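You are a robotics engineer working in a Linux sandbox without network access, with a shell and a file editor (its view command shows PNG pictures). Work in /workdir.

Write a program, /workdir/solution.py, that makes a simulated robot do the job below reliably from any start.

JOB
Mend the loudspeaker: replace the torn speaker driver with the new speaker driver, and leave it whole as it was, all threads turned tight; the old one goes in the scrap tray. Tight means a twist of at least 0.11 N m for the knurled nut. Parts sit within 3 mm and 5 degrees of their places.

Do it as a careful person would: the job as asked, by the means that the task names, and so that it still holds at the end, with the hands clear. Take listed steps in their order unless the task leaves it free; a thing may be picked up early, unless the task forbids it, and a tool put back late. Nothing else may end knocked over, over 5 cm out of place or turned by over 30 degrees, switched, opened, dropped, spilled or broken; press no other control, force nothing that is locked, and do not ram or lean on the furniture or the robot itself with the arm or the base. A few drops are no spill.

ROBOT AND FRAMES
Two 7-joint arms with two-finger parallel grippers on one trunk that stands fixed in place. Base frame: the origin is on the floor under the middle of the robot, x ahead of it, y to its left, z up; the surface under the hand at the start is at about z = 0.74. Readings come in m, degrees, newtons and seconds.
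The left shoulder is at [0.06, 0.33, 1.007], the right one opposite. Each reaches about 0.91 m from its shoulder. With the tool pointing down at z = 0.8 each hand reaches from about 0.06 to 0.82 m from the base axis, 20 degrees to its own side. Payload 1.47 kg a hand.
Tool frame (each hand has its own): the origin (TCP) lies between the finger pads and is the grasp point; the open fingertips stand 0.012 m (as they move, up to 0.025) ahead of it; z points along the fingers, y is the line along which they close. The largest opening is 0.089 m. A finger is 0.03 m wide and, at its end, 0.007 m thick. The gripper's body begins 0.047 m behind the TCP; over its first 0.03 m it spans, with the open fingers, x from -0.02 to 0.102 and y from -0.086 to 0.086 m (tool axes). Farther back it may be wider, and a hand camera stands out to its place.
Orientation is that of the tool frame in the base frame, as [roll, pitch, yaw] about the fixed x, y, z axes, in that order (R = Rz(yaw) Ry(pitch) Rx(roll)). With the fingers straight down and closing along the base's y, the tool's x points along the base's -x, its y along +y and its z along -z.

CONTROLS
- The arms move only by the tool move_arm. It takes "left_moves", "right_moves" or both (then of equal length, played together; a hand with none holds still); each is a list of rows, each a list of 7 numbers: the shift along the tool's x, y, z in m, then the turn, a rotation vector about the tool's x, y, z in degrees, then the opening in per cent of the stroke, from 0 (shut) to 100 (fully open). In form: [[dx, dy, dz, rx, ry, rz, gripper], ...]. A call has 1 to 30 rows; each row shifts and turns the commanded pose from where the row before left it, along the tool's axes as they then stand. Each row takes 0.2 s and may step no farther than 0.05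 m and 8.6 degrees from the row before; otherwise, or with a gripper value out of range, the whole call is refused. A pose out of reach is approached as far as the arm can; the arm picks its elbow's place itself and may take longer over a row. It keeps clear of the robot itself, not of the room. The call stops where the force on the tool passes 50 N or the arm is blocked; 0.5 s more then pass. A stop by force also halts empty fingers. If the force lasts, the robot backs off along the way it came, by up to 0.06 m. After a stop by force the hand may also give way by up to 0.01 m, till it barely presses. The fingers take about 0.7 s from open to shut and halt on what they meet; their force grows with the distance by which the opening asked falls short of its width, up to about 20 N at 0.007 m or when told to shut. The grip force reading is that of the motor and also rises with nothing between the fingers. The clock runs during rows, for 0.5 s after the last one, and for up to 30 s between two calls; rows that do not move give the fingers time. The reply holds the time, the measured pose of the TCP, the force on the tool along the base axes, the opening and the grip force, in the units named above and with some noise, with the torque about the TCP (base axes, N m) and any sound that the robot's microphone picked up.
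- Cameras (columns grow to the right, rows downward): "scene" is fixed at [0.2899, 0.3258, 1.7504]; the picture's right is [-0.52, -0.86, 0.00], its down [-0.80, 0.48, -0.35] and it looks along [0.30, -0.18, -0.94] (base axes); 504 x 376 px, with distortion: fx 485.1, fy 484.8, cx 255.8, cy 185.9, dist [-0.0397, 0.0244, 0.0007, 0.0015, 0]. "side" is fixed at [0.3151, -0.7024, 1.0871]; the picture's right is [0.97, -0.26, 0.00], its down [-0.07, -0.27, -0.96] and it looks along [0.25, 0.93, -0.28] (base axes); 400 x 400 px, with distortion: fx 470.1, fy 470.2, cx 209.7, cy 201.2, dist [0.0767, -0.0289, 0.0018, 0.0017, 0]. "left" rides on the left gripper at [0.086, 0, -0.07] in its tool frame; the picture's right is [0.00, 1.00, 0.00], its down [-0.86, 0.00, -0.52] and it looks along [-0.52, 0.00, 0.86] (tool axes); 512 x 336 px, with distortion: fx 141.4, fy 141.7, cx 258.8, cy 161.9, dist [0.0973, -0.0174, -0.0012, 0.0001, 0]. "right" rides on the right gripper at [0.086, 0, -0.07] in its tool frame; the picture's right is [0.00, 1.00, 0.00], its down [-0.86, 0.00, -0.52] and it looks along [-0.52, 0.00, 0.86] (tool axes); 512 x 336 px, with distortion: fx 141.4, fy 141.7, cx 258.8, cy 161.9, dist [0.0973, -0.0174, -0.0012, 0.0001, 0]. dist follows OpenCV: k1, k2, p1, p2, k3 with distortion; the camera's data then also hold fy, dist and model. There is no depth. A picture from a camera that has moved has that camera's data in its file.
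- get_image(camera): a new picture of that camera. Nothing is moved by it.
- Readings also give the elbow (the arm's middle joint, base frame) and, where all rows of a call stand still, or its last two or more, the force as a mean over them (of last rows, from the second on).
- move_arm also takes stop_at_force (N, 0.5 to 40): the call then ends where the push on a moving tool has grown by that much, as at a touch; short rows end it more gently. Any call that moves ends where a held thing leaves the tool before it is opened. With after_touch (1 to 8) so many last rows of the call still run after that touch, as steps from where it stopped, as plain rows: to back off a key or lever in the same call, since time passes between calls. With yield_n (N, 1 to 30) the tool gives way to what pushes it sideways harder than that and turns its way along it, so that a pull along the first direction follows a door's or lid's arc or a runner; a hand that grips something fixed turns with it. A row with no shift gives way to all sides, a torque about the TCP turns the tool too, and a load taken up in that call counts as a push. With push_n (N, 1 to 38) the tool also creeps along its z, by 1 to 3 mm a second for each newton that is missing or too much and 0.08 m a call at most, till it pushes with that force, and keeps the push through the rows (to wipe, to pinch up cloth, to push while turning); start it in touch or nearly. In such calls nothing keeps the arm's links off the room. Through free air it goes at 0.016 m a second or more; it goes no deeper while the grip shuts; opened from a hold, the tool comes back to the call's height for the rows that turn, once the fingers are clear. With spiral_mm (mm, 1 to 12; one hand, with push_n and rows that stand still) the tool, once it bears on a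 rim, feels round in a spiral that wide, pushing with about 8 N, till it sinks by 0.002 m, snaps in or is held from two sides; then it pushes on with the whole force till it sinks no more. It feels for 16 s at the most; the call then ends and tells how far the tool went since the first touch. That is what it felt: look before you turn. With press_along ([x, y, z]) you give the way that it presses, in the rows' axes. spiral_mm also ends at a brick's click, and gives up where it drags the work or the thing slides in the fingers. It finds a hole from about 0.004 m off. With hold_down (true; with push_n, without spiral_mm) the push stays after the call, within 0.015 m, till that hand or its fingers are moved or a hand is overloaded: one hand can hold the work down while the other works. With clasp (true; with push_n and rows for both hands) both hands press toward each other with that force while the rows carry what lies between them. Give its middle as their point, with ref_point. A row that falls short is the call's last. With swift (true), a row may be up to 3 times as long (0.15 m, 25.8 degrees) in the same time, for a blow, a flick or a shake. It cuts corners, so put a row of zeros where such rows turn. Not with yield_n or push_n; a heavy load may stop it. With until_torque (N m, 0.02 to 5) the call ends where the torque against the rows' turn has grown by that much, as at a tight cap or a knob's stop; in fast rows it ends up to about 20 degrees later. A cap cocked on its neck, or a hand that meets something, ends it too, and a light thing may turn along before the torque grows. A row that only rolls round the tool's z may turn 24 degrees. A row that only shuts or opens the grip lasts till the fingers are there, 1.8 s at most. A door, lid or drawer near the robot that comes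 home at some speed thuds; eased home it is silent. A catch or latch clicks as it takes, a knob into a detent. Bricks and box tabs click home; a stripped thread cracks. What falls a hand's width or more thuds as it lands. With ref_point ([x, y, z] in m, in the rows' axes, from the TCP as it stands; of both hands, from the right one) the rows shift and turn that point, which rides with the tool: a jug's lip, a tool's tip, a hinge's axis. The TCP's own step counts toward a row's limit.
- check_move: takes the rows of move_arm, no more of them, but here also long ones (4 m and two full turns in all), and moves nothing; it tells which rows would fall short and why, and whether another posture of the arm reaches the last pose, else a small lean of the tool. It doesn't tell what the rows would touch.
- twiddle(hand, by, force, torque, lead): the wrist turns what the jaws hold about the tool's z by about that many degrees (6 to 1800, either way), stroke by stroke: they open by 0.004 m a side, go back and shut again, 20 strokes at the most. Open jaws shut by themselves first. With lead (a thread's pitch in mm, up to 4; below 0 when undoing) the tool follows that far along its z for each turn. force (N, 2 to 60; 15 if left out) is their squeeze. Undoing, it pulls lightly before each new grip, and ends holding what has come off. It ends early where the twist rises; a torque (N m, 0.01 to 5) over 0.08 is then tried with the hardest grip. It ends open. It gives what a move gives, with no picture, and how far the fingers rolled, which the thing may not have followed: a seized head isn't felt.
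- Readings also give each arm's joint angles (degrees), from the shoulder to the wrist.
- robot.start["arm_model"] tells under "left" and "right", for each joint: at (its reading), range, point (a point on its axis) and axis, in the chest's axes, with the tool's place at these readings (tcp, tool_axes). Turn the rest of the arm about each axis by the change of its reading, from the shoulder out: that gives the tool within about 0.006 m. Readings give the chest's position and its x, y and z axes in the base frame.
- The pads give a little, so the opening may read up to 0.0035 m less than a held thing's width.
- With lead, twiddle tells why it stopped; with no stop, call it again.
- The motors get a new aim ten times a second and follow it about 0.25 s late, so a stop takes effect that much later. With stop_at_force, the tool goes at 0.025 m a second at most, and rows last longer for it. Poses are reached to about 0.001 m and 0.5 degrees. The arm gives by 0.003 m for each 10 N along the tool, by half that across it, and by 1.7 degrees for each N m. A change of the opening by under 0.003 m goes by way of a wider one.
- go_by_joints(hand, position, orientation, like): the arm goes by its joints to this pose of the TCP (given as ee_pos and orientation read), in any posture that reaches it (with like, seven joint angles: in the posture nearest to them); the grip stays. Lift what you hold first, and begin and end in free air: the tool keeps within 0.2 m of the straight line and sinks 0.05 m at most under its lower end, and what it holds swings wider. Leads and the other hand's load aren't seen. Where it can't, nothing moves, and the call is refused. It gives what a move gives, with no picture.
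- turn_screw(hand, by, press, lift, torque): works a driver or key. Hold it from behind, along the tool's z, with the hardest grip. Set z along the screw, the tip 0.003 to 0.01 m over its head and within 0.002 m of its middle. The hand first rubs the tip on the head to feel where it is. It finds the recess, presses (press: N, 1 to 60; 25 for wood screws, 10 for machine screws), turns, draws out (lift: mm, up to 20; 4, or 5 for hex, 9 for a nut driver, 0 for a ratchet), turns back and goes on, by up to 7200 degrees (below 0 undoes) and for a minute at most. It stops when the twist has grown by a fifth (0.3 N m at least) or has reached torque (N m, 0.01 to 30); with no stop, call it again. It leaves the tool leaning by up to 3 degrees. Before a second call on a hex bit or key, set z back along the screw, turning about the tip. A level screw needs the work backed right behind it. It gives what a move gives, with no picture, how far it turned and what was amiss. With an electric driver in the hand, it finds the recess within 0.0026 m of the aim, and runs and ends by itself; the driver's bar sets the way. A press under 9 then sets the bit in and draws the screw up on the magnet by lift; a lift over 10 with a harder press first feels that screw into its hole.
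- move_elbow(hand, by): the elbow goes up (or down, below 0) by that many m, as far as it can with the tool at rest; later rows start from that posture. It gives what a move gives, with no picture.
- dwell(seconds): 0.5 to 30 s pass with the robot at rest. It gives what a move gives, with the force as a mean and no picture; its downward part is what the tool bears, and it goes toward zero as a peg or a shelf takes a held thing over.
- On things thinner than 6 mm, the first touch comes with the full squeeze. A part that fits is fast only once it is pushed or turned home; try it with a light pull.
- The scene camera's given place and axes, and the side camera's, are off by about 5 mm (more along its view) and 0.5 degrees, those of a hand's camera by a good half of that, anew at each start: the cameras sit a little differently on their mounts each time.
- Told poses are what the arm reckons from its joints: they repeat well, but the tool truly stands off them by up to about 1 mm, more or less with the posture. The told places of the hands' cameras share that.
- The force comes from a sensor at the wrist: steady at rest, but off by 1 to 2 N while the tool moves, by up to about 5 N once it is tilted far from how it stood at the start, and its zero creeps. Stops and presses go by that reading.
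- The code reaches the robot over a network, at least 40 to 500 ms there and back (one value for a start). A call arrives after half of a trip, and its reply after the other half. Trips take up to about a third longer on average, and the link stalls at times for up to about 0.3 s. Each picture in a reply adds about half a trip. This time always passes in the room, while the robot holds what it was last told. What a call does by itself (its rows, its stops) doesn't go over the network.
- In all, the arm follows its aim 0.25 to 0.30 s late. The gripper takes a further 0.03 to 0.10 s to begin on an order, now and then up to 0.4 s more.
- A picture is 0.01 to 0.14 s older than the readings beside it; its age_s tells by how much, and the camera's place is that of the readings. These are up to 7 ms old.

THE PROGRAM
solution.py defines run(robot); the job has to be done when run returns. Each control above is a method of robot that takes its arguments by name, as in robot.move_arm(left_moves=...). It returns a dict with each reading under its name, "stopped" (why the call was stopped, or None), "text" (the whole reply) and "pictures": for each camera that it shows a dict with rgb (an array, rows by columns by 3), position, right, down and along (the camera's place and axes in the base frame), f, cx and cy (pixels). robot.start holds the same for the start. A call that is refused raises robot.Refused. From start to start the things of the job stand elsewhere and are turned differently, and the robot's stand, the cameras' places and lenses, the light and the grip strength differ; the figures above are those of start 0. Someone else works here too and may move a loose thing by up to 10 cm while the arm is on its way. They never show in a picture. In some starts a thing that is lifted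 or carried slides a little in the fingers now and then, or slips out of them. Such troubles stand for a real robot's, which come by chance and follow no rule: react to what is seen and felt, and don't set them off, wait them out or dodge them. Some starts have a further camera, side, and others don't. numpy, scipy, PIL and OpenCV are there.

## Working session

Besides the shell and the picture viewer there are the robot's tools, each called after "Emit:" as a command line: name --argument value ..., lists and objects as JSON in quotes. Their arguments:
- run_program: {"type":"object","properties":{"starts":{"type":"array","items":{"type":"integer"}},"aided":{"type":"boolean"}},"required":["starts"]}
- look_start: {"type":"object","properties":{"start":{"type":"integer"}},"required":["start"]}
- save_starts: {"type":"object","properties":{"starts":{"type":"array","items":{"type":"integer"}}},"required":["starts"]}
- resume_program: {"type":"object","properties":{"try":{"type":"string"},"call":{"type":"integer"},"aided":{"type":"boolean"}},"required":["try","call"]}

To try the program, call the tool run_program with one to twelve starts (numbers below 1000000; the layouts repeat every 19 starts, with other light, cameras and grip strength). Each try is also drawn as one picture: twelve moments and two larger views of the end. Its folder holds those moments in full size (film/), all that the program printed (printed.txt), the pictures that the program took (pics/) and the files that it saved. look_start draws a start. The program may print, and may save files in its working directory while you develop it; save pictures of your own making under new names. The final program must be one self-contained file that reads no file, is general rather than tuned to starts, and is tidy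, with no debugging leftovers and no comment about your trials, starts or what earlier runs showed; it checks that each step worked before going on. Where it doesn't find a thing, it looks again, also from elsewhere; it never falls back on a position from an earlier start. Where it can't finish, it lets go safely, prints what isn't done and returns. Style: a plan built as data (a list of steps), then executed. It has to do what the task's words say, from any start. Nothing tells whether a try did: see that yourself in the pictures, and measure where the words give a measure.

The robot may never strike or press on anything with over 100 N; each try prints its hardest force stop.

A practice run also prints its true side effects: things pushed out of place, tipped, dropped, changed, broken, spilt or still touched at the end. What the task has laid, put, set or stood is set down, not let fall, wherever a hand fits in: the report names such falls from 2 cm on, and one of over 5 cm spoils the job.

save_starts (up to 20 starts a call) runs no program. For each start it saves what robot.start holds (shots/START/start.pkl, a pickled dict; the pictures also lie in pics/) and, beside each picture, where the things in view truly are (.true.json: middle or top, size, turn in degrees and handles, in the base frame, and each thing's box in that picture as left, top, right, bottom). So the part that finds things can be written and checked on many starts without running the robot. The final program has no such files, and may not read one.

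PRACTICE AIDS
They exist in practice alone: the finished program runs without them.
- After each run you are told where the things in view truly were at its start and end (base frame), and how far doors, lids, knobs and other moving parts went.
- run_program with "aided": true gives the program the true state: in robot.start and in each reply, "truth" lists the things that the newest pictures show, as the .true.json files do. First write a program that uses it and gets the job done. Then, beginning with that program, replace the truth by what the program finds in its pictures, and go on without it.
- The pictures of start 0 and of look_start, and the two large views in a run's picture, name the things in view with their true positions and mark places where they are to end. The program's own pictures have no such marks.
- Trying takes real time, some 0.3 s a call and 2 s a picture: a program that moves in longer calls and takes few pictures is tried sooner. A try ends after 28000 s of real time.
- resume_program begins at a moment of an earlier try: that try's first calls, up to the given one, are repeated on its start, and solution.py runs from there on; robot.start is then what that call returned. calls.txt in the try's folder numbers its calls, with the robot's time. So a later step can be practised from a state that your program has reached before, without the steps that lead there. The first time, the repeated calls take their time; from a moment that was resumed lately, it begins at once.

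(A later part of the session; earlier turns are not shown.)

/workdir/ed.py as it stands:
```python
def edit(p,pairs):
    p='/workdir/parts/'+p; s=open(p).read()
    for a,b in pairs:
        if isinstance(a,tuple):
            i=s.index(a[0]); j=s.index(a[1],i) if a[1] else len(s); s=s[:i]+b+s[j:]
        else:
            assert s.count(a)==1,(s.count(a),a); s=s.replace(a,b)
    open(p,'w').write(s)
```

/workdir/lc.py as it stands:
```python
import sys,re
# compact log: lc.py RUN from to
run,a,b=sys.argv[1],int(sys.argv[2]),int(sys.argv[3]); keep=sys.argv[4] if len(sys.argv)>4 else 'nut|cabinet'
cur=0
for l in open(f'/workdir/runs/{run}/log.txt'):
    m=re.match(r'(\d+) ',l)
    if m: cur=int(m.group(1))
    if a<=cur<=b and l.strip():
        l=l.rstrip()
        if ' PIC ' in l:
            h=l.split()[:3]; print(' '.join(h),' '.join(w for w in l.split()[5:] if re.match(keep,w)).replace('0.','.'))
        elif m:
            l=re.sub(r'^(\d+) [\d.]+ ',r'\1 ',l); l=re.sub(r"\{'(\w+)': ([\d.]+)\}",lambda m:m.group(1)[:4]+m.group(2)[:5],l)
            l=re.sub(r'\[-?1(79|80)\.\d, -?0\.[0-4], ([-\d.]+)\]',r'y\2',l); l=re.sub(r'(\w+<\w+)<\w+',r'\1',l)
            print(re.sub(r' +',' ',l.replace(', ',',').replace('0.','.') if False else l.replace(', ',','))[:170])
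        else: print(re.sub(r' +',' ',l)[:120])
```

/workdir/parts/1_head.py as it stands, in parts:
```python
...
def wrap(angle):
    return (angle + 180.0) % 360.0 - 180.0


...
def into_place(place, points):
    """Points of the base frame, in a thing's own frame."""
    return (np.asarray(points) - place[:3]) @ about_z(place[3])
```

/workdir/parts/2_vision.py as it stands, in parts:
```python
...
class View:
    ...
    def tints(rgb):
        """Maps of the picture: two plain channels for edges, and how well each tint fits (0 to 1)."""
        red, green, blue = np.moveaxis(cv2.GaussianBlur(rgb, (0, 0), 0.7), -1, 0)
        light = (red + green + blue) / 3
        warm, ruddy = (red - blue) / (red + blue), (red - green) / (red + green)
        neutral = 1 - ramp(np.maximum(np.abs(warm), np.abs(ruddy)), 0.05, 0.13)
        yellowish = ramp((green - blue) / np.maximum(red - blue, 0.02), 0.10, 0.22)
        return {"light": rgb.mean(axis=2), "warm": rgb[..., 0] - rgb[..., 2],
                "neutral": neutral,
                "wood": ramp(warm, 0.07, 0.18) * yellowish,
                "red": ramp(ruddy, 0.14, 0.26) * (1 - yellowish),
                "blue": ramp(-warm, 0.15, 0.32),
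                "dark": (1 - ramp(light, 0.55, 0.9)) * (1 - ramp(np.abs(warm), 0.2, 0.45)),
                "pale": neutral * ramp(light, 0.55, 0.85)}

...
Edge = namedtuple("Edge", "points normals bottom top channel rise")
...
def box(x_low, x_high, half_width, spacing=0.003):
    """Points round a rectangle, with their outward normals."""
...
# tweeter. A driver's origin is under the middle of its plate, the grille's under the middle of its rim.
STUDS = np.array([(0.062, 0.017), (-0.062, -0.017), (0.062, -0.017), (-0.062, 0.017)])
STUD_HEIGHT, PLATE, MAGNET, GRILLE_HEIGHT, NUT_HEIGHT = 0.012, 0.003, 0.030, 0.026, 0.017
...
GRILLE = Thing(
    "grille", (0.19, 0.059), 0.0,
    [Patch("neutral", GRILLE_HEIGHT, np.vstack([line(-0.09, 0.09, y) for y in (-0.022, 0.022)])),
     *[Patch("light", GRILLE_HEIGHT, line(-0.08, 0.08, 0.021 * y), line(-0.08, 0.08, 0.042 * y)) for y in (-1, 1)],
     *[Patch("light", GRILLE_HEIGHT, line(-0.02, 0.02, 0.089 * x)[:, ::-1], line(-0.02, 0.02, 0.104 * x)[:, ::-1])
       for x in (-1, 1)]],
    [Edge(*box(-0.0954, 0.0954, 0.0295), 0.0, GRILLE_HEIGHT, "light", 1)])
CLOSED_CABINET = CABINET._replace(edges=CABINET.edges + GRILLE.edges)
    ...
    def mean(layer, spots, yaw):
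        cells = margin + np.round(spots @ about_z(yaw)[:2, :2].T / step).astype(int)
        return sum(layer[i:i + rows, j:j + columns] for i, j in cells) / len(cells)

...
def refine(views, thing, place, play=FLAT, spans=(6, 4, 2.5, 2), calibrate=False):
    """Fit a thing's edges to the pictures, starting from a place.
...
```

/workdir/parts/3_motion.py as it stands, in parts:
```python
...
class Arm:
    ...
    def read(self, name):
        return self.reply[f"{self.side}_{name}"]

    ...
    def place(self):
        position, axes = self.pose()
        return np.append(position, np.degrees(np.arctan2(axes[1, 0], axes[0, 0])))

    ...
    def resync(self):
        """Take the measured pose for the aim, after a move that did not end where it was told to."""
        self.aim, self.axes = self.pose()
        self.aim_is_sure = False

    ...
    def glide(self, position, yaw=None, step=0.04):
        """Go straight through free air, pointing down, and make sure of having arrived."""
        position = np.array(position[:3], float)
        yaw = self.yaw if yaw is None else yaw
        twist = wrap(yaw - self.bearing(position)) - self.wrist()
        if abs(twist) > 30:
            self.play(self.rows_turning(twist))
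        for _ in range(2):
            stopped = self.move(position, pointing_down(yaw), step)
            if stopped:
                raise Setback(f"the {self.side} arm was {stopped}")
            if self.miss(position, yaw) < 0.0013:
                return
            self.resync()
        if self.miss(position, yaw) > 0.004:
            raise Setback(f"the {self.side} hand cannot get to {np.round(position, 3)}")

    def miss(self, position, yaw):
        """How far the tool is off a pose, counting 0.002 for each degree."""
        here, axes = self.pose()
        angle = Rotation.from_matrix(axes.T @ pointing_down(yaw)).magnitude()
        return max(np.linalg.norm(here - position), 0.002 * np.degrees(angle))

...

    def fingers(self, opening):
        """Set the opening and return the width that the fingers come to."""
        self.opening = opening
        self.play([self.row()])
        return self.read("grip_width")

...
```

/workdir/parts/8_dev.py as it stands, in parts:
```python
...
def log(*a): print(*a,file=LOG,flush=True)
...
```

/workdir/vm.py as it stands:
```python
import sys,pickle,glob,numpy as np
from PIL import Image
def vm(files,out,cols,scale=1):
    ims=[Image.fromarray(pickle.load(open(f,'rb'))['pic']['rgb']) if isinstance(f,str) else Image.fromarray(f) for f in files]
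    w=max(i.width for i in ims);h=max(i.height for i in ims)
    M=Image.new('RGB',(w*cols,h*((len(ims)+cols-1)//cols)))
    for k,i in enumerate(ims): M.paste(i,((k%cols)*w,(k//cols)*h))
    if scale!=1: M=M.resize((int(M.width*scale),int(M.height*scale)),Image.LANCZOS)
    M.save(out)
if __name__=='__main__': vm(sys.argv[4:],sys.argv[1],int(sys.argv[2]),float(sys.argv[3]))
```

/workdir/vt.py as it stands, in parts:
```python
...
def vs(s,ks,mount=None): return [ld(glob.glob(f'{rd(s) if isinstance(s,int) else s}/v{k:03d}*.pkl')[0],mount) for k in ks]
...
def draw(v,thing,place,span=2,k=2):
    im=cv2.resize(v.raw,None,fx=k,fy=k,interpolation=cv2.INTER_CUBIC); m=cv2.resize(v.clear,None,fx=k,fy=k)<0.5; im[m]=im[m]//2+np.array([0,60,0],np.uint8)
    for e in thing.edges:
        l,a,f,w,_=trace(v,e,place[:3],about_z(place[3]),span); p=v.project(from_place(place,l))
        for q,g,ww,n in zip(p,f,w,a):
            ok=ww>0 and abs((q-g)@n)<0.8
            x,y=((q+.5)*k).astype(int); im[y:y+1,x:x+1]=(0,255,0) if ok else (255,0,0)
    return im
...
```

```bash
cd /workdir; cat > t20.py <<'E'
import re,glob,sys,numpy as np
def arrs(l): return [np.array(eval(a)) for a in re.findall(r'(\[[-\d., e]+\])',l)[:3]]
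out={k:[] for k in range(4)}
for f in sorted(glob.glob(f'runs/{sys.argv[1]}_*/log.txt')):
    L=open(f).read().split('\n'); nut=None
    for i,l in enumerate(L):
        m=re.match(r'===== \d+ put nut (\d) on',l)
        if m: nut=int(m.group(1))-1
        m=re.match(r'\s+find_bore \[([-\d. ]+)\] off \[([-\d. ]+)\]',l)
        if not m: continue
        off=np.array(m.group(2).split(),float)
        j=i
        while not L[j].startswith(('=====','!!!!!')): j+=1
        seg=L[i:j]
        if sum('lower<fit_nut' in s for s in seg)!=1 or sum('glide<' in s for s in seg)!=2: continue
        k=[n for n,s in enumerate(seg) if 'lower<fit_nut' in s][0]
        p0,o0,F0=arrs(seg[k-1]); p1,o1,F1=arrs(seg[k]); pg=arrs([s for s in seg if 'fingers<grip' in s][0])[0]
        t=[n for n,s in enumerate(seg) if 'turn_nut' in s][0]
        p2,o2,F2=arrs(seg[t-1]); p3,o3,F3=arrs(seg[t+1])
        a=np.radians(o1[2]); R=np.array([[np.cos(a),np.sin(a)],[-np.sin(a),np.cos(a)]])
        f2=lambda v:'(%4.1f,%4.1f)'%tuple(R@v[:2])
        out[nut].append(f"{f.split('/')[1][-2:]} z{1000*(p1[2]-pg[2]):4.1f} bore{f2(off)} pre d{f2(1000*(p2-p1))} F{f2(F2-F0)} turned {o3[2]-o1[2]:4.0f} d{f2(1000*(p3-p1))} F{f2(F3-F0)}")
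for k in out: print('nut',k); print('\n'.join(out[k]))
E
python3 t20.py 036
```

```text
nut 0
24 z 7.2 bore( 0.2, 0.7) pre d( 0.0, 0.0) F(-1.0,-0.1) turned -150 d(-0.7,-0.4) F(-2.6,-0.6)
26 z 7.0 bore( 1.0, 0.7) pre d( 0.0, 0.0) F(-1.2, 0.1) turned -130 d( 0.1,-0.0) F(-0.9, 0.4)
31 z 7.3 bore( 0.5,-0.1) pre d( 0.0, 0.0) F(-1.3, 0.3) turned -161 d(-2.6,-0.6) F(-6.6, 0.8)
33 z 7.0 bore(-0.8, 0.4) pre d( 0.0, 0.0) F(-0.7, 0.5) turned -158 d( 0.0,-0.1) F( 0.1, 0.3)
35 z 7.0 bore( 0.3,-0.3) pre d( 0.0, 0.0) F( 0.8,-3.1) turned -212 d( 1.0,-0.2) F( 4.1,-4.6)
36 z 7.3 bore(-0.1,-1.2) pre d( 0.0, 0.0) F(-0.6,-1.6) turned -198 d( 0.4, 0.1) F(-0.1,-3.8)
37 z 7.0 bore( 0.5,-0.4) pre d( 0.0, 0.0) F(-0.7,-0.0) turned  202 d(-0.9, 0.0) F(-3.8, 0.5)
38 z 7.0 bore(-0.2, 0.4) pre d( 0.0, 0.0) F(-0.9, 0.0) turned -132 d(-0.4,-0.1) F(-3.4,-0.4)
40 z 7.2 bore(-0.4,-0.6) pre d( 0.0, 0.0) F( 1.2,-1.9) turned -163 d( 0.9, 0.0) F( 4.0,-1.8)
nut 1
24 z 6.6 bore( 0.1,-0.5) pre d( 0.0, 0.0) F(-1.1,-0.5) turned -137 d(-0.2, 0.1) F( 0.4,-0.4)
26 z10.7 bore( 0.2, 0.7) pre d(-0.4, 0.6) F(-1.2, 3.2) turned -116 d(-0.2, 0.6) F(-0.6, 2.7)
29 z 6.7 bore( 2.0,-0.7) pre d(-0.0,-0.1) F( 0.3, 2.0) turned -168 d(-0.4,-0.1) F(-2.3, 2.9)
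33 z10.3 bore(-0.8,-0.5) pre d(-0.5, 0.5) F(-3.8, 1.7) turned -145 d( 0.3, 0.8) F(-2.4, 0.5)
35 z 7.3 bore( 0.5,-0.1) pre d( 0.0, 0.0) F( 0.1, 0.8) turned -210 d(-0.4, 0.0) F( 0.1,-0.2)
37 z 7.1 bore(-0.6, 0.1) pre d( 0.1,-0.0) F(-2.7, 0.8) turned -143 d(-0.1,-0.3) F(-1.9, 1.6)
38 z11.0 bore( 0.6, 1.7) pre d(-1.1, 0.4) F(-2.0, 1.5) turned -119 d(-0.2, 0.8) F(-2.9, 2.3)
39 z10.2 bore(-0.4,-0.6) pre d(-0.0, 0.5) F(-3.9, 1.6) turned -145 d(-0.0, 0.4) F(-4.0, 1.7)
40 z10.4 bore(-0.3,-0.2) pre d(-0.4, 0.8) F(-4.4, 1.5) turned -150 d(-0.7, 0.3) F(-4.7, 1.6)
nut 2
24 z 7.3 bore( 0.7, 0.1) pre d( 0.0, 0.0) F(-0.7, 0.3) turned -151 d(-0.1,-0.0) F( 0.5,-0.1)
26 z10.6 bore( 2.1, 0.3) pre d(-0.8,-0.2) F(-2.2,-0.9) turned -128 d(-0.3,-0.3) F( 0.1,-0.3)
31 z 7.3 bore( 0.5,-0.0) pre d( 0.0, 0.0) F(-1.0, 0.1) turned -162 d(-0.4, 0.2) F(-2.1, 1.5)
33 z 7.5 bore( 1.5, 0.4) pre d( 0.0, 0.0) F(-1.3,-0.6) turned -159 d(-0.2, 0.1) F(-0.3,-0.8)
35 z 9.7 bore( 0.1,-0.1) pre d( 0.2,-0.5) F(-1.7, 0.9) turned -215 d(-1.0, 0.2) F(-2.3, 3.4)
37 z 7.0 bore(-0.5,-0.1) pre d( 0.0, 0.0) F(-1.1, 0.1) turned  200 d( 0.5, 0.1) F(-0.9, 0.0)
38 z10.6 bore( 0.5, 0.3) pre d(-1.1,-0.6) F(-6.0,-1.4) turned -131 d(-0.4,-0.1) F(-3.7,-0.8)
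39 z 7.3 bore( 0.8, 0.2) pre d( 0.0, 0.0) F(-0.9, 0.0) turned -155 d(-0.3,-0.3) F(-0.2, 0.4)
40 z 7.1 bore( 0.6, 0.5) pre d( 0.0,-0.1) F(-3.6, 1.2) turned -164 d(-0.2,-0.0) F(-3.7, 0.2)
nut 3
24 z10.9 bore( 0.0, 0.8) pre d(-0.5, 1.1) F(-2.0, 1.9) turned -138 d(-0.0, 1.5) F(-0.8, 3.7)
31 z11.0 bore(-1.0, 0.0) pre d(-1.2, 0.3) F(-3.4, 2.2) turned -149 d( 0.5, 0.7) F( 1.2, 2.4)
33 z11.2 bore(-0.4, 1.3) pre d( 0.0, 1.0) F( 1.7, 2.3) turned -145 d(-0.9, 1.4) F( 0.0, 3.0)
35 z10.4 bore(-1.0,-0.3) pre d(-0.1, 0.6) F(-0.8, 5.4) turned -207 d( 1.6, 0.3) F( 2.2, 2.3)
37 z10.5 bore( 1.1,-0.2) pre d( 0.0, 0.7) F(-1.3, 3.0) turned -144 d(-0.2, 0.6) F(-2.0, 3.5)
39 z10.6 bore(-0.6,-0.1) pre d(-0.1, 0.4) F(-4.2, 2.8) turned -144 d(-0.0, 0.3) F(-4.9, 3.4)
40 z 7.3 bore( 0.2,-0.0) pre d(-0.1,-0.0) F( 0.7, 1.9) turned -150 d(-0.5,-0.0) F(-2.1, 1.9)
```

```bash
cd /workdir; python3 lc.py 036_start34 366 392 'torn' | grep -v 'search\|look<\|glide\|travel\|rise<hover' | cut -c1-140 | head -40; cat vt.py | head -30
```

```text
366 PIC 25 torn:[([.539,-.165,.762],-9.0,0)]
 refine torn driver [ 0.5409 -0.1682 0.7654 -89.7953] tilt 0.0 share 0.97
368 r lower<take stop4.0 [0.5407,-0.168,0.786] y90.3 F [0.3,0.4,0.0] T 0.0 w 0.0759 0.0
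369 r fingers<take [0.5408,-0.1679,0.7858] y90.3 F [-0.22,0.27,0.15] T 0.0 w 0.052 23.8
370 r rise<take [0.541,-0.1679,0.8013] y90.3 F [0.3,0.5,-1.4] T 0.0 w 0.052 24.0
371 r rise<carry [0.5404,-0.1679,0.9103] y90.3 F [0.5,0.4,-0.2] T -0.01 w 0.0 13.3 row 3 (right hand): the held thing left the tool
!!!!! Setback('the torn driver is not in the fingers')
373 PIC 26 torn:[([.58,-.174,.763],-102.0,75)]
374 PIC 27 torn:[([.58,-.174,.763],-102.0,75)]
375 r fingers<empty_hands [0.5404,-0.168,0.9103] y90.3 F [0.69,0.41,0.04] T -0.01 w 0.012 0.2
376 r rise<rest [0.5402,-0.1681,1.0307] y90.3 F [0.3,0.4,-0.3] T -0.01 w 0.012 0.2
382 PIC 28 torn:[([.58,-.174,.763],-102.0,75)]
 refine cabinet [ 0.6746 0.1714 0.8148 -52.6241] tilt 0.0 share 0.95
383 l fingers<take [0.6434,0.1456,0.9646] y37.4 F [-0.36,0.58,-0.82] T -0.01 w 0.0883 0.0
386 PIC 29 torn:[([.58,-.174,.763],-102.0,75)]
 refine torn driver [ 0.4261 -0.0531 0.7758 -11.751 ] tilt 3.2 share 0.13
 refine torn driver [ 0.4504 -0.0778 0.823 -23.9808] tilt 0.1 share 0.18
387 l rise<rest [0.4953,-0.1628,1.0293] y0.1 F [-0.3,0.2,-1.4] T -0.01 w 0.0883 0.0
391 PIC 30 torn:[([.58,-.174,.763],-102.0,75)]
import pickle,glob,numpy as np,sys,time,cv2,os
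exec(''.join(open(f).read() for f in sorted(glob.glob('/workdir/parts/[1-2]_*.py'))))
np.set_printoptions(precision=2,suppress=True,linewidth=200)
from vm import vm
def rd(s): return f'runs/{"014" if s<10 else "015"}_start{s}'
def ld(f,mount=None):
    d=pickle.load(open(f,'rb')); v=View(dict(d['pic'],position=np.array(d['pic']['position'])-d.get('datum',0)),d.get('mount') if mount is None else mount,d['pose'],d['width'] or 0); v.truth=d['truth']; v.raw=d['pic']['rgb']; v.tool=d['pose']; v.d=d; return v
def vs(s,ks,mount=None): return [ld(glob.glob(f'{rd(s) if isinstance(s,int) else s}/v{k:03d}*.pkl')[0],mount) for k in ks]
def err(p,t,sym=360,dz=None):
    return np.array([1000*(p[0]-t['centre'][0]),1000*(p[1]-t['centre'][1]),(p[3]-t['yaw']+sym/2)%sym-sym/2])
def draw(v,thing,place,span=2,k=2):
    im=cv2.resize(v.raw,None,fx=k,fy=k,interpolation=cv2.INTER_CUBIC); m=cv2.resize(v.clear,None,fx=k,fy=k)<0.5; im[m]=im[m]//2+np.array([0,60,0],np.uint8)
    for e in thing.edges:
        l,a,f,w,_=trace(v,e,place[:3],about_z(place[3]),span); p=v.project(from_place(place,l))
        for q,g,ww,n in zip(p,f,w,a):
            ok=ww>0 and abs((q-g)@n)<0.8
            x,y=((q+.5)*k).astype(int); im[y:y+1,x:x+1]=(0,255,0) if ok else (255,0,0)
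    return im
def resid(v,e,place,span=2):
    "per point: metric outward offset, outward slope of the ray (per height), facing, normal, weight"
    o,A=place[:3],about_z(place[3]); l,a,f,w,_=trace(v,e,o,A,span)
    idx=[np.argmin(np.abs(e.points-q[:2]).sum(1)) for q in l]; n=e.normals[idx] if len(l) else np.zeros((0,2))
    p=v.project(l@A.T+o); p2=v.project((l+0.001*np.c_[n,0*n[:,0]])@A.T+o)
    d=np.sum((f-p)*a,1)/np.sum((p2-p)*a,1)
    cam=(v.position-o)@A; r=l-cam; sl=np.sum(r[:,:2]*n,1)/-r[:,2]
    return np.c_[d,sl,n,w,l[:,:2],np.abs(np.sum((p2-p)*a,1))]
def report(name,R,groups):
    for gname,m in groups(R).items():
        for side,mm in(('face',R[:,1]<0),('away',R[:,1]>=0)):
            r=R[m&mm&(R[:,4]>0.3)]
```

```bash
cd /workdir; grep -B2 '!!!!!' runs/036_start38/log.txt runs/036_start31/log.txt -h | grep -v '^--\|!!!' | sed -E 's/(PIC [0-9]+) .*(grille:\S*).*/\1 \2/' | cut -c1-130; grep -A1 'PIC.*sight_held' -h runs/036*/log.txt | grep 'refine grille' | awk '{print $NF}' | sort -n | tr '\n' ' '; echo; grep -A1 'PIC.*sight_held' -h runs/036*/log.txt | grep 'refine new' | awk '{print $NF}' | sort -n | tr '\n' ' '
```

```text
707 PIC 48 grille:[([0.482,0.26,0.896],-124.0,0)]
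     refine grille [   0.4824    0.2577    0.8936 -126.6856] tilt 2.7 share 0.17
742 PIC 54 grille:[([0.482,0.26,0.897],-123.0,0)]
     refine grille [   0.4825    0.2578    0.8955 -126.7719] tilt 2.1 share 0.12
779 PIC 60 grille:[([0.483,0.259,0.897],-124.0,0)]
     refine grille [   0.4843    0.2574    0.8941 -126.2574] tilt 3.1 share 0.17
814 PIC 66 grille:[([0.482,0.26,0.896],-123.0,0)]
     refine grille [   0.4822    0.2571    0.8952 -126.6723] tilt 2.2 share 0.14
863 PIC 75 grille:[([0.482,0.26,0.897],-123.0,0)]
     refine grille [   0.4824    0.2579    0.8952 -126.8169] tilt 2.4 share 0.12
899 PIC 81 grille:[([0.483,0.261,0.897],-123.0,0)]
     refine grille [   0.4826    0.2587    0.8961 -126.7673] tilt 2.0 share 0.09
697 PIC 48 grille:[([0.432,0.145,0.897],-100.0,0)]
     refine grille [  0.4345   0.143    0.8911 -98.381 ] tilt 5.2 share 0.33
0.09 0.12 0.12 0.14 0.17 0.17 0.33 0.34 0.39 0.39 0.44 0.64 0.65 0.65 0.75 0.77 0.77 0.84 0.89 0.92 0.92 0.93 0.93 0.93 0.94 0.94 0.94 0.97 0.98 
0.44 0.77 0.77 0.78 0.79 0.81 0.81 0.81 0.82 0.82 0.83 0.84 0.84 0.84 0.85 0.85 0.85 0.86 0.86 0.86 0.87 0.87 0.88 0.88 0.88 0.89 0.89 0.93 0.93 0.94 0.94 0.94 0.96 
```

```bash
cd /workdir; cat > t21.py <<'E'
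from vt import *
a=vs('runs/036_start38',[48])[0]; b=vs('runs/036_start34',[29])[0]; c=vs('runs/036_start34',[26])[0]
t=a.truth['speaker grille'][0]; print(t,a.tool[0],a.d['width'])
im=draw(a,GRILLE,np.array([0.4824,0.2595,0.883,-123.6]),k=2)
row=np.hstack([cv2.resize(b.raw,None,fx=1,fy=1),c.raw])
cv2.imwrite('my/a.png',np.vstack([im,row])[...,::-1])
E
python3 t21.py; python3 lc.py 036_start38 692 707 grille | cut -c1-130 | grep -v search
```

```text
{'name': 'speaker grille', 'centre': [0.482, 0.26, 0.896], 'size': [0.19, 0.059, 0.026], 'yaw': -124.0, 'tilt': 0, 'foot_top_z': [0.883, 0.909]} [0.48 0.26 0.91] 0.0592
692 PIC 46 grille:[([.449,.285,.753],-7.0,0)]
 refine grille [ 0.4505 0.2849 0.7398 -69.9844] tilt 0.0 share 0.75
693 l glide<hover [0.4132,0.2714,0.9207] y107.3 F [-1.2,0.1,-0.6] T -0.02 w 0.0835 0.0
694 l glide<hover [0.4513,0.2854,0.8709] y109.8 F [-1.3,0.2,-0.8] T -0.01 w 0.0833 0.1
695 l lower<line_up stop4.0 [0.451,0.2845,0.8157] y109.8 F [-1.3,0.2,-0.3] T 0.0 w 0.0835 0.0
696 l look<line_up [0.451,0.2844,0.8159] y109.8 F [-1.09,0.28,-0.33] T -0.01 w 0.0835 0.1
697 PIC 47 grille:[([.449,.285,.753],-7.0,0)]
 refine grille [ 0.4495 0.2847 0.7399 -69.832 ] tilt 0.0 share 0.96
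698 l glide<take [0.4502,0.2845,0.8156] y110.4 F [-1.1,0.2,-0.4] T -0.01 w 0.0835 0.1
699 l lower<take stop4.0 [0.4496,0.2845,0.7666] y110.3 F [-1.2,0.2,-0.3] T -0.01 w 0.0835 0.0
700 l fingers<take [0.4498,0.2844,0.767] y110.3 F [-1.33,0.2,-0.01] T 0.02 w 0.0592 27.3
701 l rise<take [0.4493,0.2845,0.7809] y110.3 F [-1.0,0.1,-1.1] T -0.01 w 0.0592 27.3
702 l rise<carry [0.4491,0.2846,0.9104] y110.3 F [-1.2,0.1,-1.1] T -0.01 w 0.0592 27.2
703 l rise<hover [0.4494,0.2847,0.9104] y110.3 F [-1.23,0.2,-1.02] T -0.01 w 0.0592 28.0
704 l glide<hover [0.4494,0.2847,0.9106] y59.7 F [-1.1,0.0,-0.9] T -0.01 w 0.0592 27.7
705 l glide<hover [0.4821,0.2596,0.9096] y56.8 F [-1.4,-0.1,-1.2] T -0.01 w 0.0592 27.4
706 l look<sight_held [0.482,0.2598,0.9098] y56.8 F [-1.19,0.05,-1.2] T -0.01 w 0.0592 27.5
707 PIC 48 grille:[([.482,.26,.896],-124.0,0)]
 refine grille [ 0.4824 0.2577 0.8936 -126.6856] tilt 2.7 share 0.17
!!!!! Setback('the grille does not sit in the fingers as it should')
```

View /workdir/my/a.png

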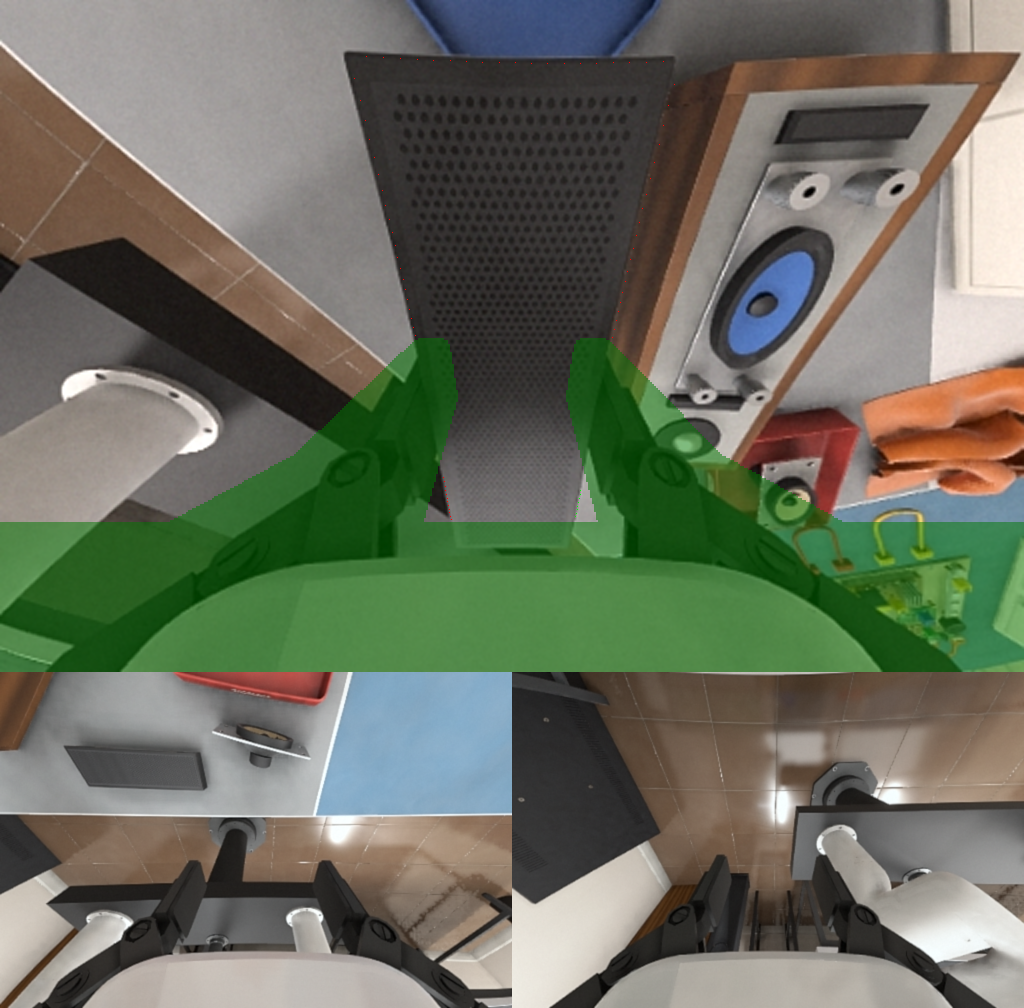

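```bash
cd /workdir; awk '/===== 21 /{f=1} f' runs/036_start35/log.txt | grep 'lower<lay\|lower<fit_gr\|heard\|!!!\|lay_grille<fit\|check_seated.*grille:\|let_go' | grep -v 'look<\|rise<let' | sed -E 's/(PIC [0-9]+) .*(grille:\S*).*/\1 \2/; s/^([0-9]+) [0-9.]+ l (\w+)<(\w+)\S* +(\{[^}]*\})? *\[[^,]*,[^,]*, ([0-9.]+)\] \[[^]]*\] F (\[[^]]*\]) T \S+ w (\S+) \S+/\1 \2<\3 z\5 F\6/' | cut -c1-110 | head -44; for s in 31 33 24 37 39 40; do awk '/===== 21 /{f=1} f' runs/036_start$s/log.txt | grep 'heard' | sed -E 's/^([0-9]+) [0-9.]+ l (\w+)<(\w+).*heard: ([a-z ,]*).*/\2<\3:\4/' | tr '\n' ' '; echo; done
```

```text
698 lower<lay_grille z0.8471 F[-0.5, -0.3, -0.4]  
699 lower<lay_grille z0.8446 F[-0.5, -0.5, 0.5]  row 5 TOUCH 
700 lay_grille<fit_grille z0.8432 F[-0.35, 0.59, 5.18]  row 3 it sank and bears again, or is held from two sid
701 fingers<let_go z0.8431 F[-0.63, -0.24, 0.1]  
709 lower<fit_grille z0.8667 F[-0.7, -0.1, 0.8]  row 7 TOUCH 
712 lower<fit_grille z0.8678 F[-0.7, -0.2, 1.2]  row 7 TOUCH 
715 lower<fit_grille z0.8655 F[-0.5, 0.1, 1.2]  row 7 TOUCH 
!!!!! Setback('the grille does not snap in')
749 lower<lay_grille z0.8465 F[-1.3, -0.1, 0.3]  
750 lower<lay_grille z0.8453 F[-1.3, -0.3, -0.9]  row 4 TOUCH 
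751 lay_grille<fit_grille z0.8425 F[-0.54, 0.45, 4.91]  row 3 it sank and bears again, or is held from two sid
752 fingers<let_go z0.8425 F[-0.4, 0.16, -0.25]  
760 lower<fit_grille z0.8667 F[-0.5, 0.4, 1.2]  row 7 TOUCH 
763 lower<fit_grille z0.8678 F[-0.2, 0.1, 1.0]  row 7 TOUCH 
766 lower<fit_grille z0.8657 F[-0.4, 0.4, 0.9]  row 7 TOUCH 
!!!!! Setback('the grille does not snap in')
799 lower<lay_grille z0.8457 F[-0.8, 0.1, -0.1]  
800 lower<lay_grille z0.8416 F[-0.9, -2.3, 0.4]  row 5 TOUCH 
801 lay_grille<fit_grille z0.8414 F[-0.37, -0.18, 5.09]  ['the left tool went since the first touch: [-0.0005,
802 fingers<let_go z0.8414 F[-0.39, 0.04, 0.38]  
811 lower<fit_grille z0.867 F[-0.6, 0.1, 1.3]  row 7 TOUCH 
814 lower<fit_grille z0.8676 F[-0.6, 0.5, 1.2]  row 7 TOUCH 
817 lower<fit_grille z0.8656 F[-0.6, 0.4, 1.2]  row 7 TOUCH 
!!!!! Setback('the grille does not snap in')
850 lower<lay_grille z0.8462 F[-0.6, 0.1, -0.1]  
851 lower<lay_grille z0.8437 F[-0.3, -1.5, -1.2]  row 4 TOUCH 
852 lay_grille<fit_grille z0.8406 F[-1.65, -1.35, 5.19]  row 3 it sank and bears again, or is held from two si
853 fingers<let_go z0.8406 F[-0.36, 0.17, 0.69]  
862 lower<fit_grille z0.8651 F[-0.7, 0.6, 0.7]  row 7 TOUCH 
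865 lower<fit_grille z0.8648 F[-2.4, 1.4, 5.2]  ['heard: snap']
lower<lay_grille:snap fingers<let_go:pop lower<fit_grille:snap 
lower<lay_grille:snap 
lay_grille<fit_grille:snap fingers<let_go:pop lower<fit_grille:snap 
lay_grille<fit_grille:snap 
lay_grille<fit_grille:snap fingers<let_go:pop lower<fit_grille:snap 
lay_grille<fit_grille:snap 
```

```bash
cd /workdir; for s in 35 31 33 24 37 39 40; do echo == $s; awk '/===== 21 /{f=1} f' runs/036_start$s/log.txt | grep -A1 'PIC.*sight_held\|PIC.*check_seated\|lower<lay' | grep 'refine grille\|PIC.*check_seated\|first touch' | sed -E 's/^[0-9]+ PIC.*cabinet:\[\(([^)]*)\).*grille:\[\(([^)]*)\).*/TRUE cab \1 grille \2/; s/.*since the first touch: (\[[^]]*\]).*/went \1/; s/ +/ /g; s/refine grille//' | cut -c1-90 | head -$([ $s = 35 ] && echo 16 || echo 4); done; grep 'PIC' runs/036_start35/log.txt | grep -o 'nut:\S*' | tail -8 | uniq | cut -c1-200
```

```text
== 35
  [ 0.3999 -0.0188 0.8839 -51.8564] tilt 0.5 share 0.77
  [ 0.5147 0.0723 0.8849 -51.9601] tilt 0.1 share 0.92
went [-0.0008, 0.0002, -0.0011]
TRUE cab [0.534,0.046,0.783],-52.0,0 grille [0.514,0.072,0.83],-52.0,1
  [ 0.3988 -0.0193 0.8775 -51.5959] tilt 0.9 share 0.75
  [ 0.5152 0.0728 0.8856 -51.0402] tilt 0.4 share 0.93
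went [-0.0008, -0.0003, -0.001]
TRUE cab [0.534,0.046,0.783],-52.0,0 grille [0.514,0.072,0.83],-52.0,1
  [ 0.3985 -0.0196 0.8781 -52.0317] tilt 0.9 share 0.84
  [ 0.5143 0.0724 0.8864 -51.046 ] tilt 0.4 share 0.94
went [-0.0005, -0.0005, -0.0003]
TRUE cab [0.534,0.046,0.783],-52.0,0 grille [0.514,0.071,0.83],-53.0,1
  [ 0.398 -0.0199 0.8792 -52.9535] tilt 0.2 share 0.65
  [ 0.5146 0.0716 0.8866 -51.9924] tilt 0.4 share 0.94
went [-0.0016, -0.0026, -0.0011]
TRUE cab [0.531,0.043,0.783],-54.0,0 grille [0.512,0.069,0.83],-54.0,0
== 31
  [ 0.4345 0.143 0.8911 -98.381 ] tilt 5.2 share 0.33
  [ 0.4362 0.1436 0.8907 -98.4555] tilt 4.8 share 0.34
  [ 0.5758 0.1185 0.8836 -100.2349] tilt 0.2 share 0.94
TRUE cab [0.569,0.087,0.783],-100.0,0 grille [0.575,0.119,0.828],-100.0,0
== 33
  [ 0.4183 0.1846 0.8805 -102.3924] tilt 2.0 share 0.44
  [ 0.5625 0.1565 0.8842 -101.0265] tilt 0.1 share 0.92
TRUE cab [0.556,0.126,0.783],-101.0,0 grille [0.562,0.157,0.828],-101.0,0
TRUE cab [0.556,0.126,0.783],-101.0,0 grille [0.562,0.157,0.828],-101.0,0
== 24
  [ 0.449 0.2483 0.8893 80.762 ] tilt 4.5 share 0.39
  [ 0.5907 0.2198 0.8868 79.7674] tilt 2.2 share 0.64
went [-0.0001, -0.0007, -0.0033]
TRUE cab [0.582,0.189,0.783],-102.0,0 grille [0.588,0.22,0.828],79.0,0
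== 37
  [ 0.2961 0.1232 0.8773 -120.2011] tilt 0.3 share 0.65
  [ 0.4221 0.0491 0.8768 -120.1047] tilt 0.4 share 0.89
  [ 0.2966 0.1222 0.8701 -120.1084] tilt 0.4 share 0.77
  [ 0.4224 0.0502 0.8701 -120.0716] tilt 0.4 share 0.98
== 39
  [ 0.5724 0.2183 0.8841 -94.4698] tilt 0.8 share 0.93
  [ 0.7175 0.2069 0.8838 -94.587 ] tilt 0.5 share 0.93
went [-0.0007, -0.0001, -0.003]
TRUE cab [0.716,0.174,0.783],-94.0,0 grille [0.718,0.206,0.828],-94.0,0
== 40
  [ 0.3951 0.1246 0.8917 -102.0766] tilt 3.9 share 0.39
  [ 0.534 0.0909 0.8845 -103.4947] tilt 0.3 share 0.97
went [-0.001, 0.0006, -0.0039]
TRUE cab [0.527,0.061,0.783],-103.0,0 grille [0.534,0.092,0.828],-103.0,0
nut:[([0.463,0.11,0.826],-22.0,0),([0.538,0.012,0.826],-95.0,0)]
nut:[([0.463,0.11,0.826],-22.0,0),([0.49,0.131,0.826],-5.0,0),([0.538,0.012,0.826],-95.0,0),([0.565,0.033,0.826],-22.0,0)]
nut:[([0.463,0.11,0.826],-22.0,0),([0.538,0.012,0.826],-95.0,0)]
nut:[([0.462,0.109,0.826],-24.0,0),([0.535,0.009,0.826],-97.0,0)]
```

```bash
cd /workdir; cp -r parts parts_bak3; python3 - <<'E'
from ed import edit
edit('3_motion.py',[("""            if self.miss(position, yaw) < 0.0013:
                return
            self.resync()
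""","""            if self.miss(position, yaw) < 0.0025:
                return
            self.resync()
"""),
("""    def fingers(self, opening):""","""    def heard_snap(self):
        return self.sounds[-1:] == ["snap"]

    def fingers(self, opening):""")])
edit('2_vision.py',[
("STUDS = np.array([(0.062, 0.017), (-0.062, -0.017), (0.062, -0.017), (-0.062, 0.017)])","STUDS = np.array([(0.0622, 0.017), (-0.0627, -0.017), (0.0622, -0.017), (-0.0627, 0.017)])"),
("""two plain channels for edges""","""three plain channels for edges"""),
("""                "neutral": neutral,
""","""                "vivid": rgb.mean(axis=2) + 1.5 * np.maximum(np.ptp(rgb, axis=2) - 0.04, 0.0),
                "neutral": neutral,
"""),
("""[Edge(*box(-0.0954, 0.0954, 0.0295), 0.0, GRILLE_HEIGHT, "light", 1)])""","""[Edge(*box(-0.0954, 0.0954, 0.0295), 0.0, GRILLE_HEIGHT, "vivid", 1)])"""),
])
E
cat > t22.py <<'E'
from vt import *
import re
IN_HAND=(0.004,0.001,0.005,0.005,0.03,0.03)
G0=GRILLE._replace(edges=[GRILLE.edges[0]._replace(channel='light')])
for f in sorted(glob.glob('runs/036_*/log.txt')+glob.glob('runs/029_*/log.txt')):
    L=open(f).read().split('\n'); n=0
    for i,l in enumerate(L):
        if 'PIC' in l and 'sight_held' in l and 'refine grille' in L[i+1] and n<2:
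            n+=1; v=vs(f[:-8],[int(l.split()[2])])[0]; p,A=v.tool; yaw=np.degrees(np.arctan2(A[1,0],A[0,0]))
            g=np.array([p[0],p[1],p[2]-0.0265,yaw]); s=f[5:8]+f[-10:-8]
            for T,sp in ((G0,(24,16,10,6,4,2.5,2)),(GRILLE,(24,16,10,6,4,2.5,2)),(GRILLE,(9,6,4,2.5,2))):
                r=refine([v],T,g,IN_HAND,sp); d=1000*into_place(g,r.place[:3]); s+=' | %4.1f %4.1f %4.1f y%4.1f t%3.1f %.2f'%(*d,wrap(r.place[3]-yaw),r.tilt,r.share)
            if n==1 or '036' in f: print(s)
E
python3 t22.py
```

```text
02919 | -0.3 -0.4  0.2 y 0.0 t0.5 0.85 | -0.2 -0.3  0.3 y-0.0 t0.6 0.85 | -0.2 -0.3  0.3 y-0.0 t0.6 0.85
02920 | -0.1 -0.1  0.0 y-0.1 t0.4 0.97 | -0.2 -0.1  0.0 y-0.1 t0.3 0.97 | -0.2 -0.1  0.0 y-0.1 t0.3 0.97
02921 |  0.4  1.9 -3.2 y 1.5 t3.3 0.51 |  0.1 -0.0  1.5 y-0.0 t0.1 0.86 |  0.1 -0.0  1.5 y-0.0 t0.1 0.86
02922 | -0.1 -0.0  0.6 y 0.2 t0.0 0.90 | -0.1 -0.0  0.5 y 0.2 t0.1 0.90 | -0.0 -0.0  0.5 y 0.2 t0.1 0.90
02923 |  0.3 -1.1 -1.9 y 0.4 t1.8 0.75 |  0.3 -1.2 -1.9 y 0.4 t1.8 0.77 |  0.3 -1.2 -1.9 y 0.4 t1.8 0.77
02925 |  0.6 -0.3  0.5 y 0.2 t0.1 0.84 |  0.6 -0.2  0.5 y 0.2 t0.1 0.85 |  0.6 -0.3  0.5 y 0.2 t0.1 0.85
02928 | -0.6 -0.0  0.0 y-0.2 t0.5 0.96 | -0.6  0.0  0.1 y-0.2 t0.5 0.97 | -0.6  0.0  0.1 y-0.2 t0.5 0.97
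02932 | -0.3 -0.1  0.9 y-0.2 t0.1 0.88 | -0.4  0.0  1.2 y-0.3 t0.3 0.97 | -0.4  0.0  1.2 y-0.3 t0.3 0.97
03624 |  0.6  2.5  6.6 y 2.1 t4.5 0.39 | -0.4  3.2  8.2 y 0.6 t1.2 0.75 |  0.3  0.2  1.1 y 0.2 t0.2 0.96
03624 |  0.3  1.3  3.8 y 1.1 t2.2 0.65 |  0.3  1.3  3.9 y 1.1 t2.2 0.66 |  0.2  0.0  0.9 y 0.1 t0.1 0.97
03631 |  1.0  2.8  7.9 y 1.8 t5.3 0.33 |  0.2  3.0  8.4 y 0.7 t2.8 0.57 |  0.4 -0.2  0.5 y-0.2 t0.5 0.85
03631 |  0.5  2.5  7.5 y 1.8 t4.8 0.34 | -0.6  3.1  8.9 y 0.5 t1.6 0.74 | -0.1 -0.1  0.8 y 0.0 t0.5 0.79
03633 |  0.3 -0.9 -2.6 y-1.6 t2.1 0.44 |  0.5  0.2  0.7 y-0.3 t0.3 0.79 |  0.5  0.2  0.7 y-0.3 t0.3 0.79
03633 |  0.4  0.2  0.9 y-0.2 t0.1 0.92 |  0.4  0.2  0.9 y-0.2 t0.0 0.94 |  0.4  0.2  0.9 y-0.2 t0.0 0.94
03635 |  0.2 -0.2  0.8 y 0.0 t0.6 0.77 |  0.1 -0.2  1.0 y-0.0 t0.3 0.83 |  0.1 -0.2  1.0 y-0.0 t0.3 0.83
03635 |  0.0 -0.1  1.3 y-0.1 t0.2 0.89 | -0.0 -0.1  1.3 y-0.1 t0.2 0.92 | -0.0 -0.1  1.3 y-0.1 t0.2 0.92
03637 | -0.1 -0.2 -6.3 y-0.2 t0.3 0.65 | -0.1 -0.2 -6.3 y-0.2 t0.3 0.64 | -0.1 -0.2 -6.3 y-0.2 t0.3 0.64
03637 | -0.0 -0.1 -6.4 y-0.2 t0.4 0.89 | -0.0 -0.2 -6.4 y-0.2 t0.4 0.89 | -0.0 -0.2 -6.4 y-0.2 t0.4 0.89
03638 | -1.2 -1.8 10.1 y-3.2 t3.4 0.19 | -1.1 -3.7 10.3 y-0.8 t0.7 0.60 |  0.5  0.0  0.7 y-0.2 t0.0 0.87
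03638 | -1.7 -1.2 11.8 y-3.6 t2.4 0.13 | -1.5 -3.5 10.6 y-0.7 t0.7 0.52 |  0.0  0.1  0.9 y 0.1 t0.0 0.87
03639 | -1.1 -0.2  1.1 y-0.1 t0.6 0.76 | -1.0 -0.2  1.2 y-0.1 t0.6 0.97 | -1.0 -0.2  1.2 y-0.1 t0.6 0.97
03639 | -1.1 -0.3  0.9 y-0.2 t0.5 0.93 | -1.1 -0.3  1.0 y-0.2 t0.4 0.93 | -1.1 -0.3  1.0 y-0.2 t0.4 0.93
03640 |  0.6  2.5  8.1 y 1.5 t4.1 0.38 |  0.5 -0.1  1.4 y 0.0 t0.4 0.83 |  0.5 -0.1  1.4 y 0.0 t0.4 0.83
03640 |  0.6 -0.2  1.2 y 0.0 t0.3 0.97 |  0.6 -0.2  1.2 y 0.0 t0.3 0.97 |  0.6 -0.2  1.2 y 0.0 t0.3 0.97
```

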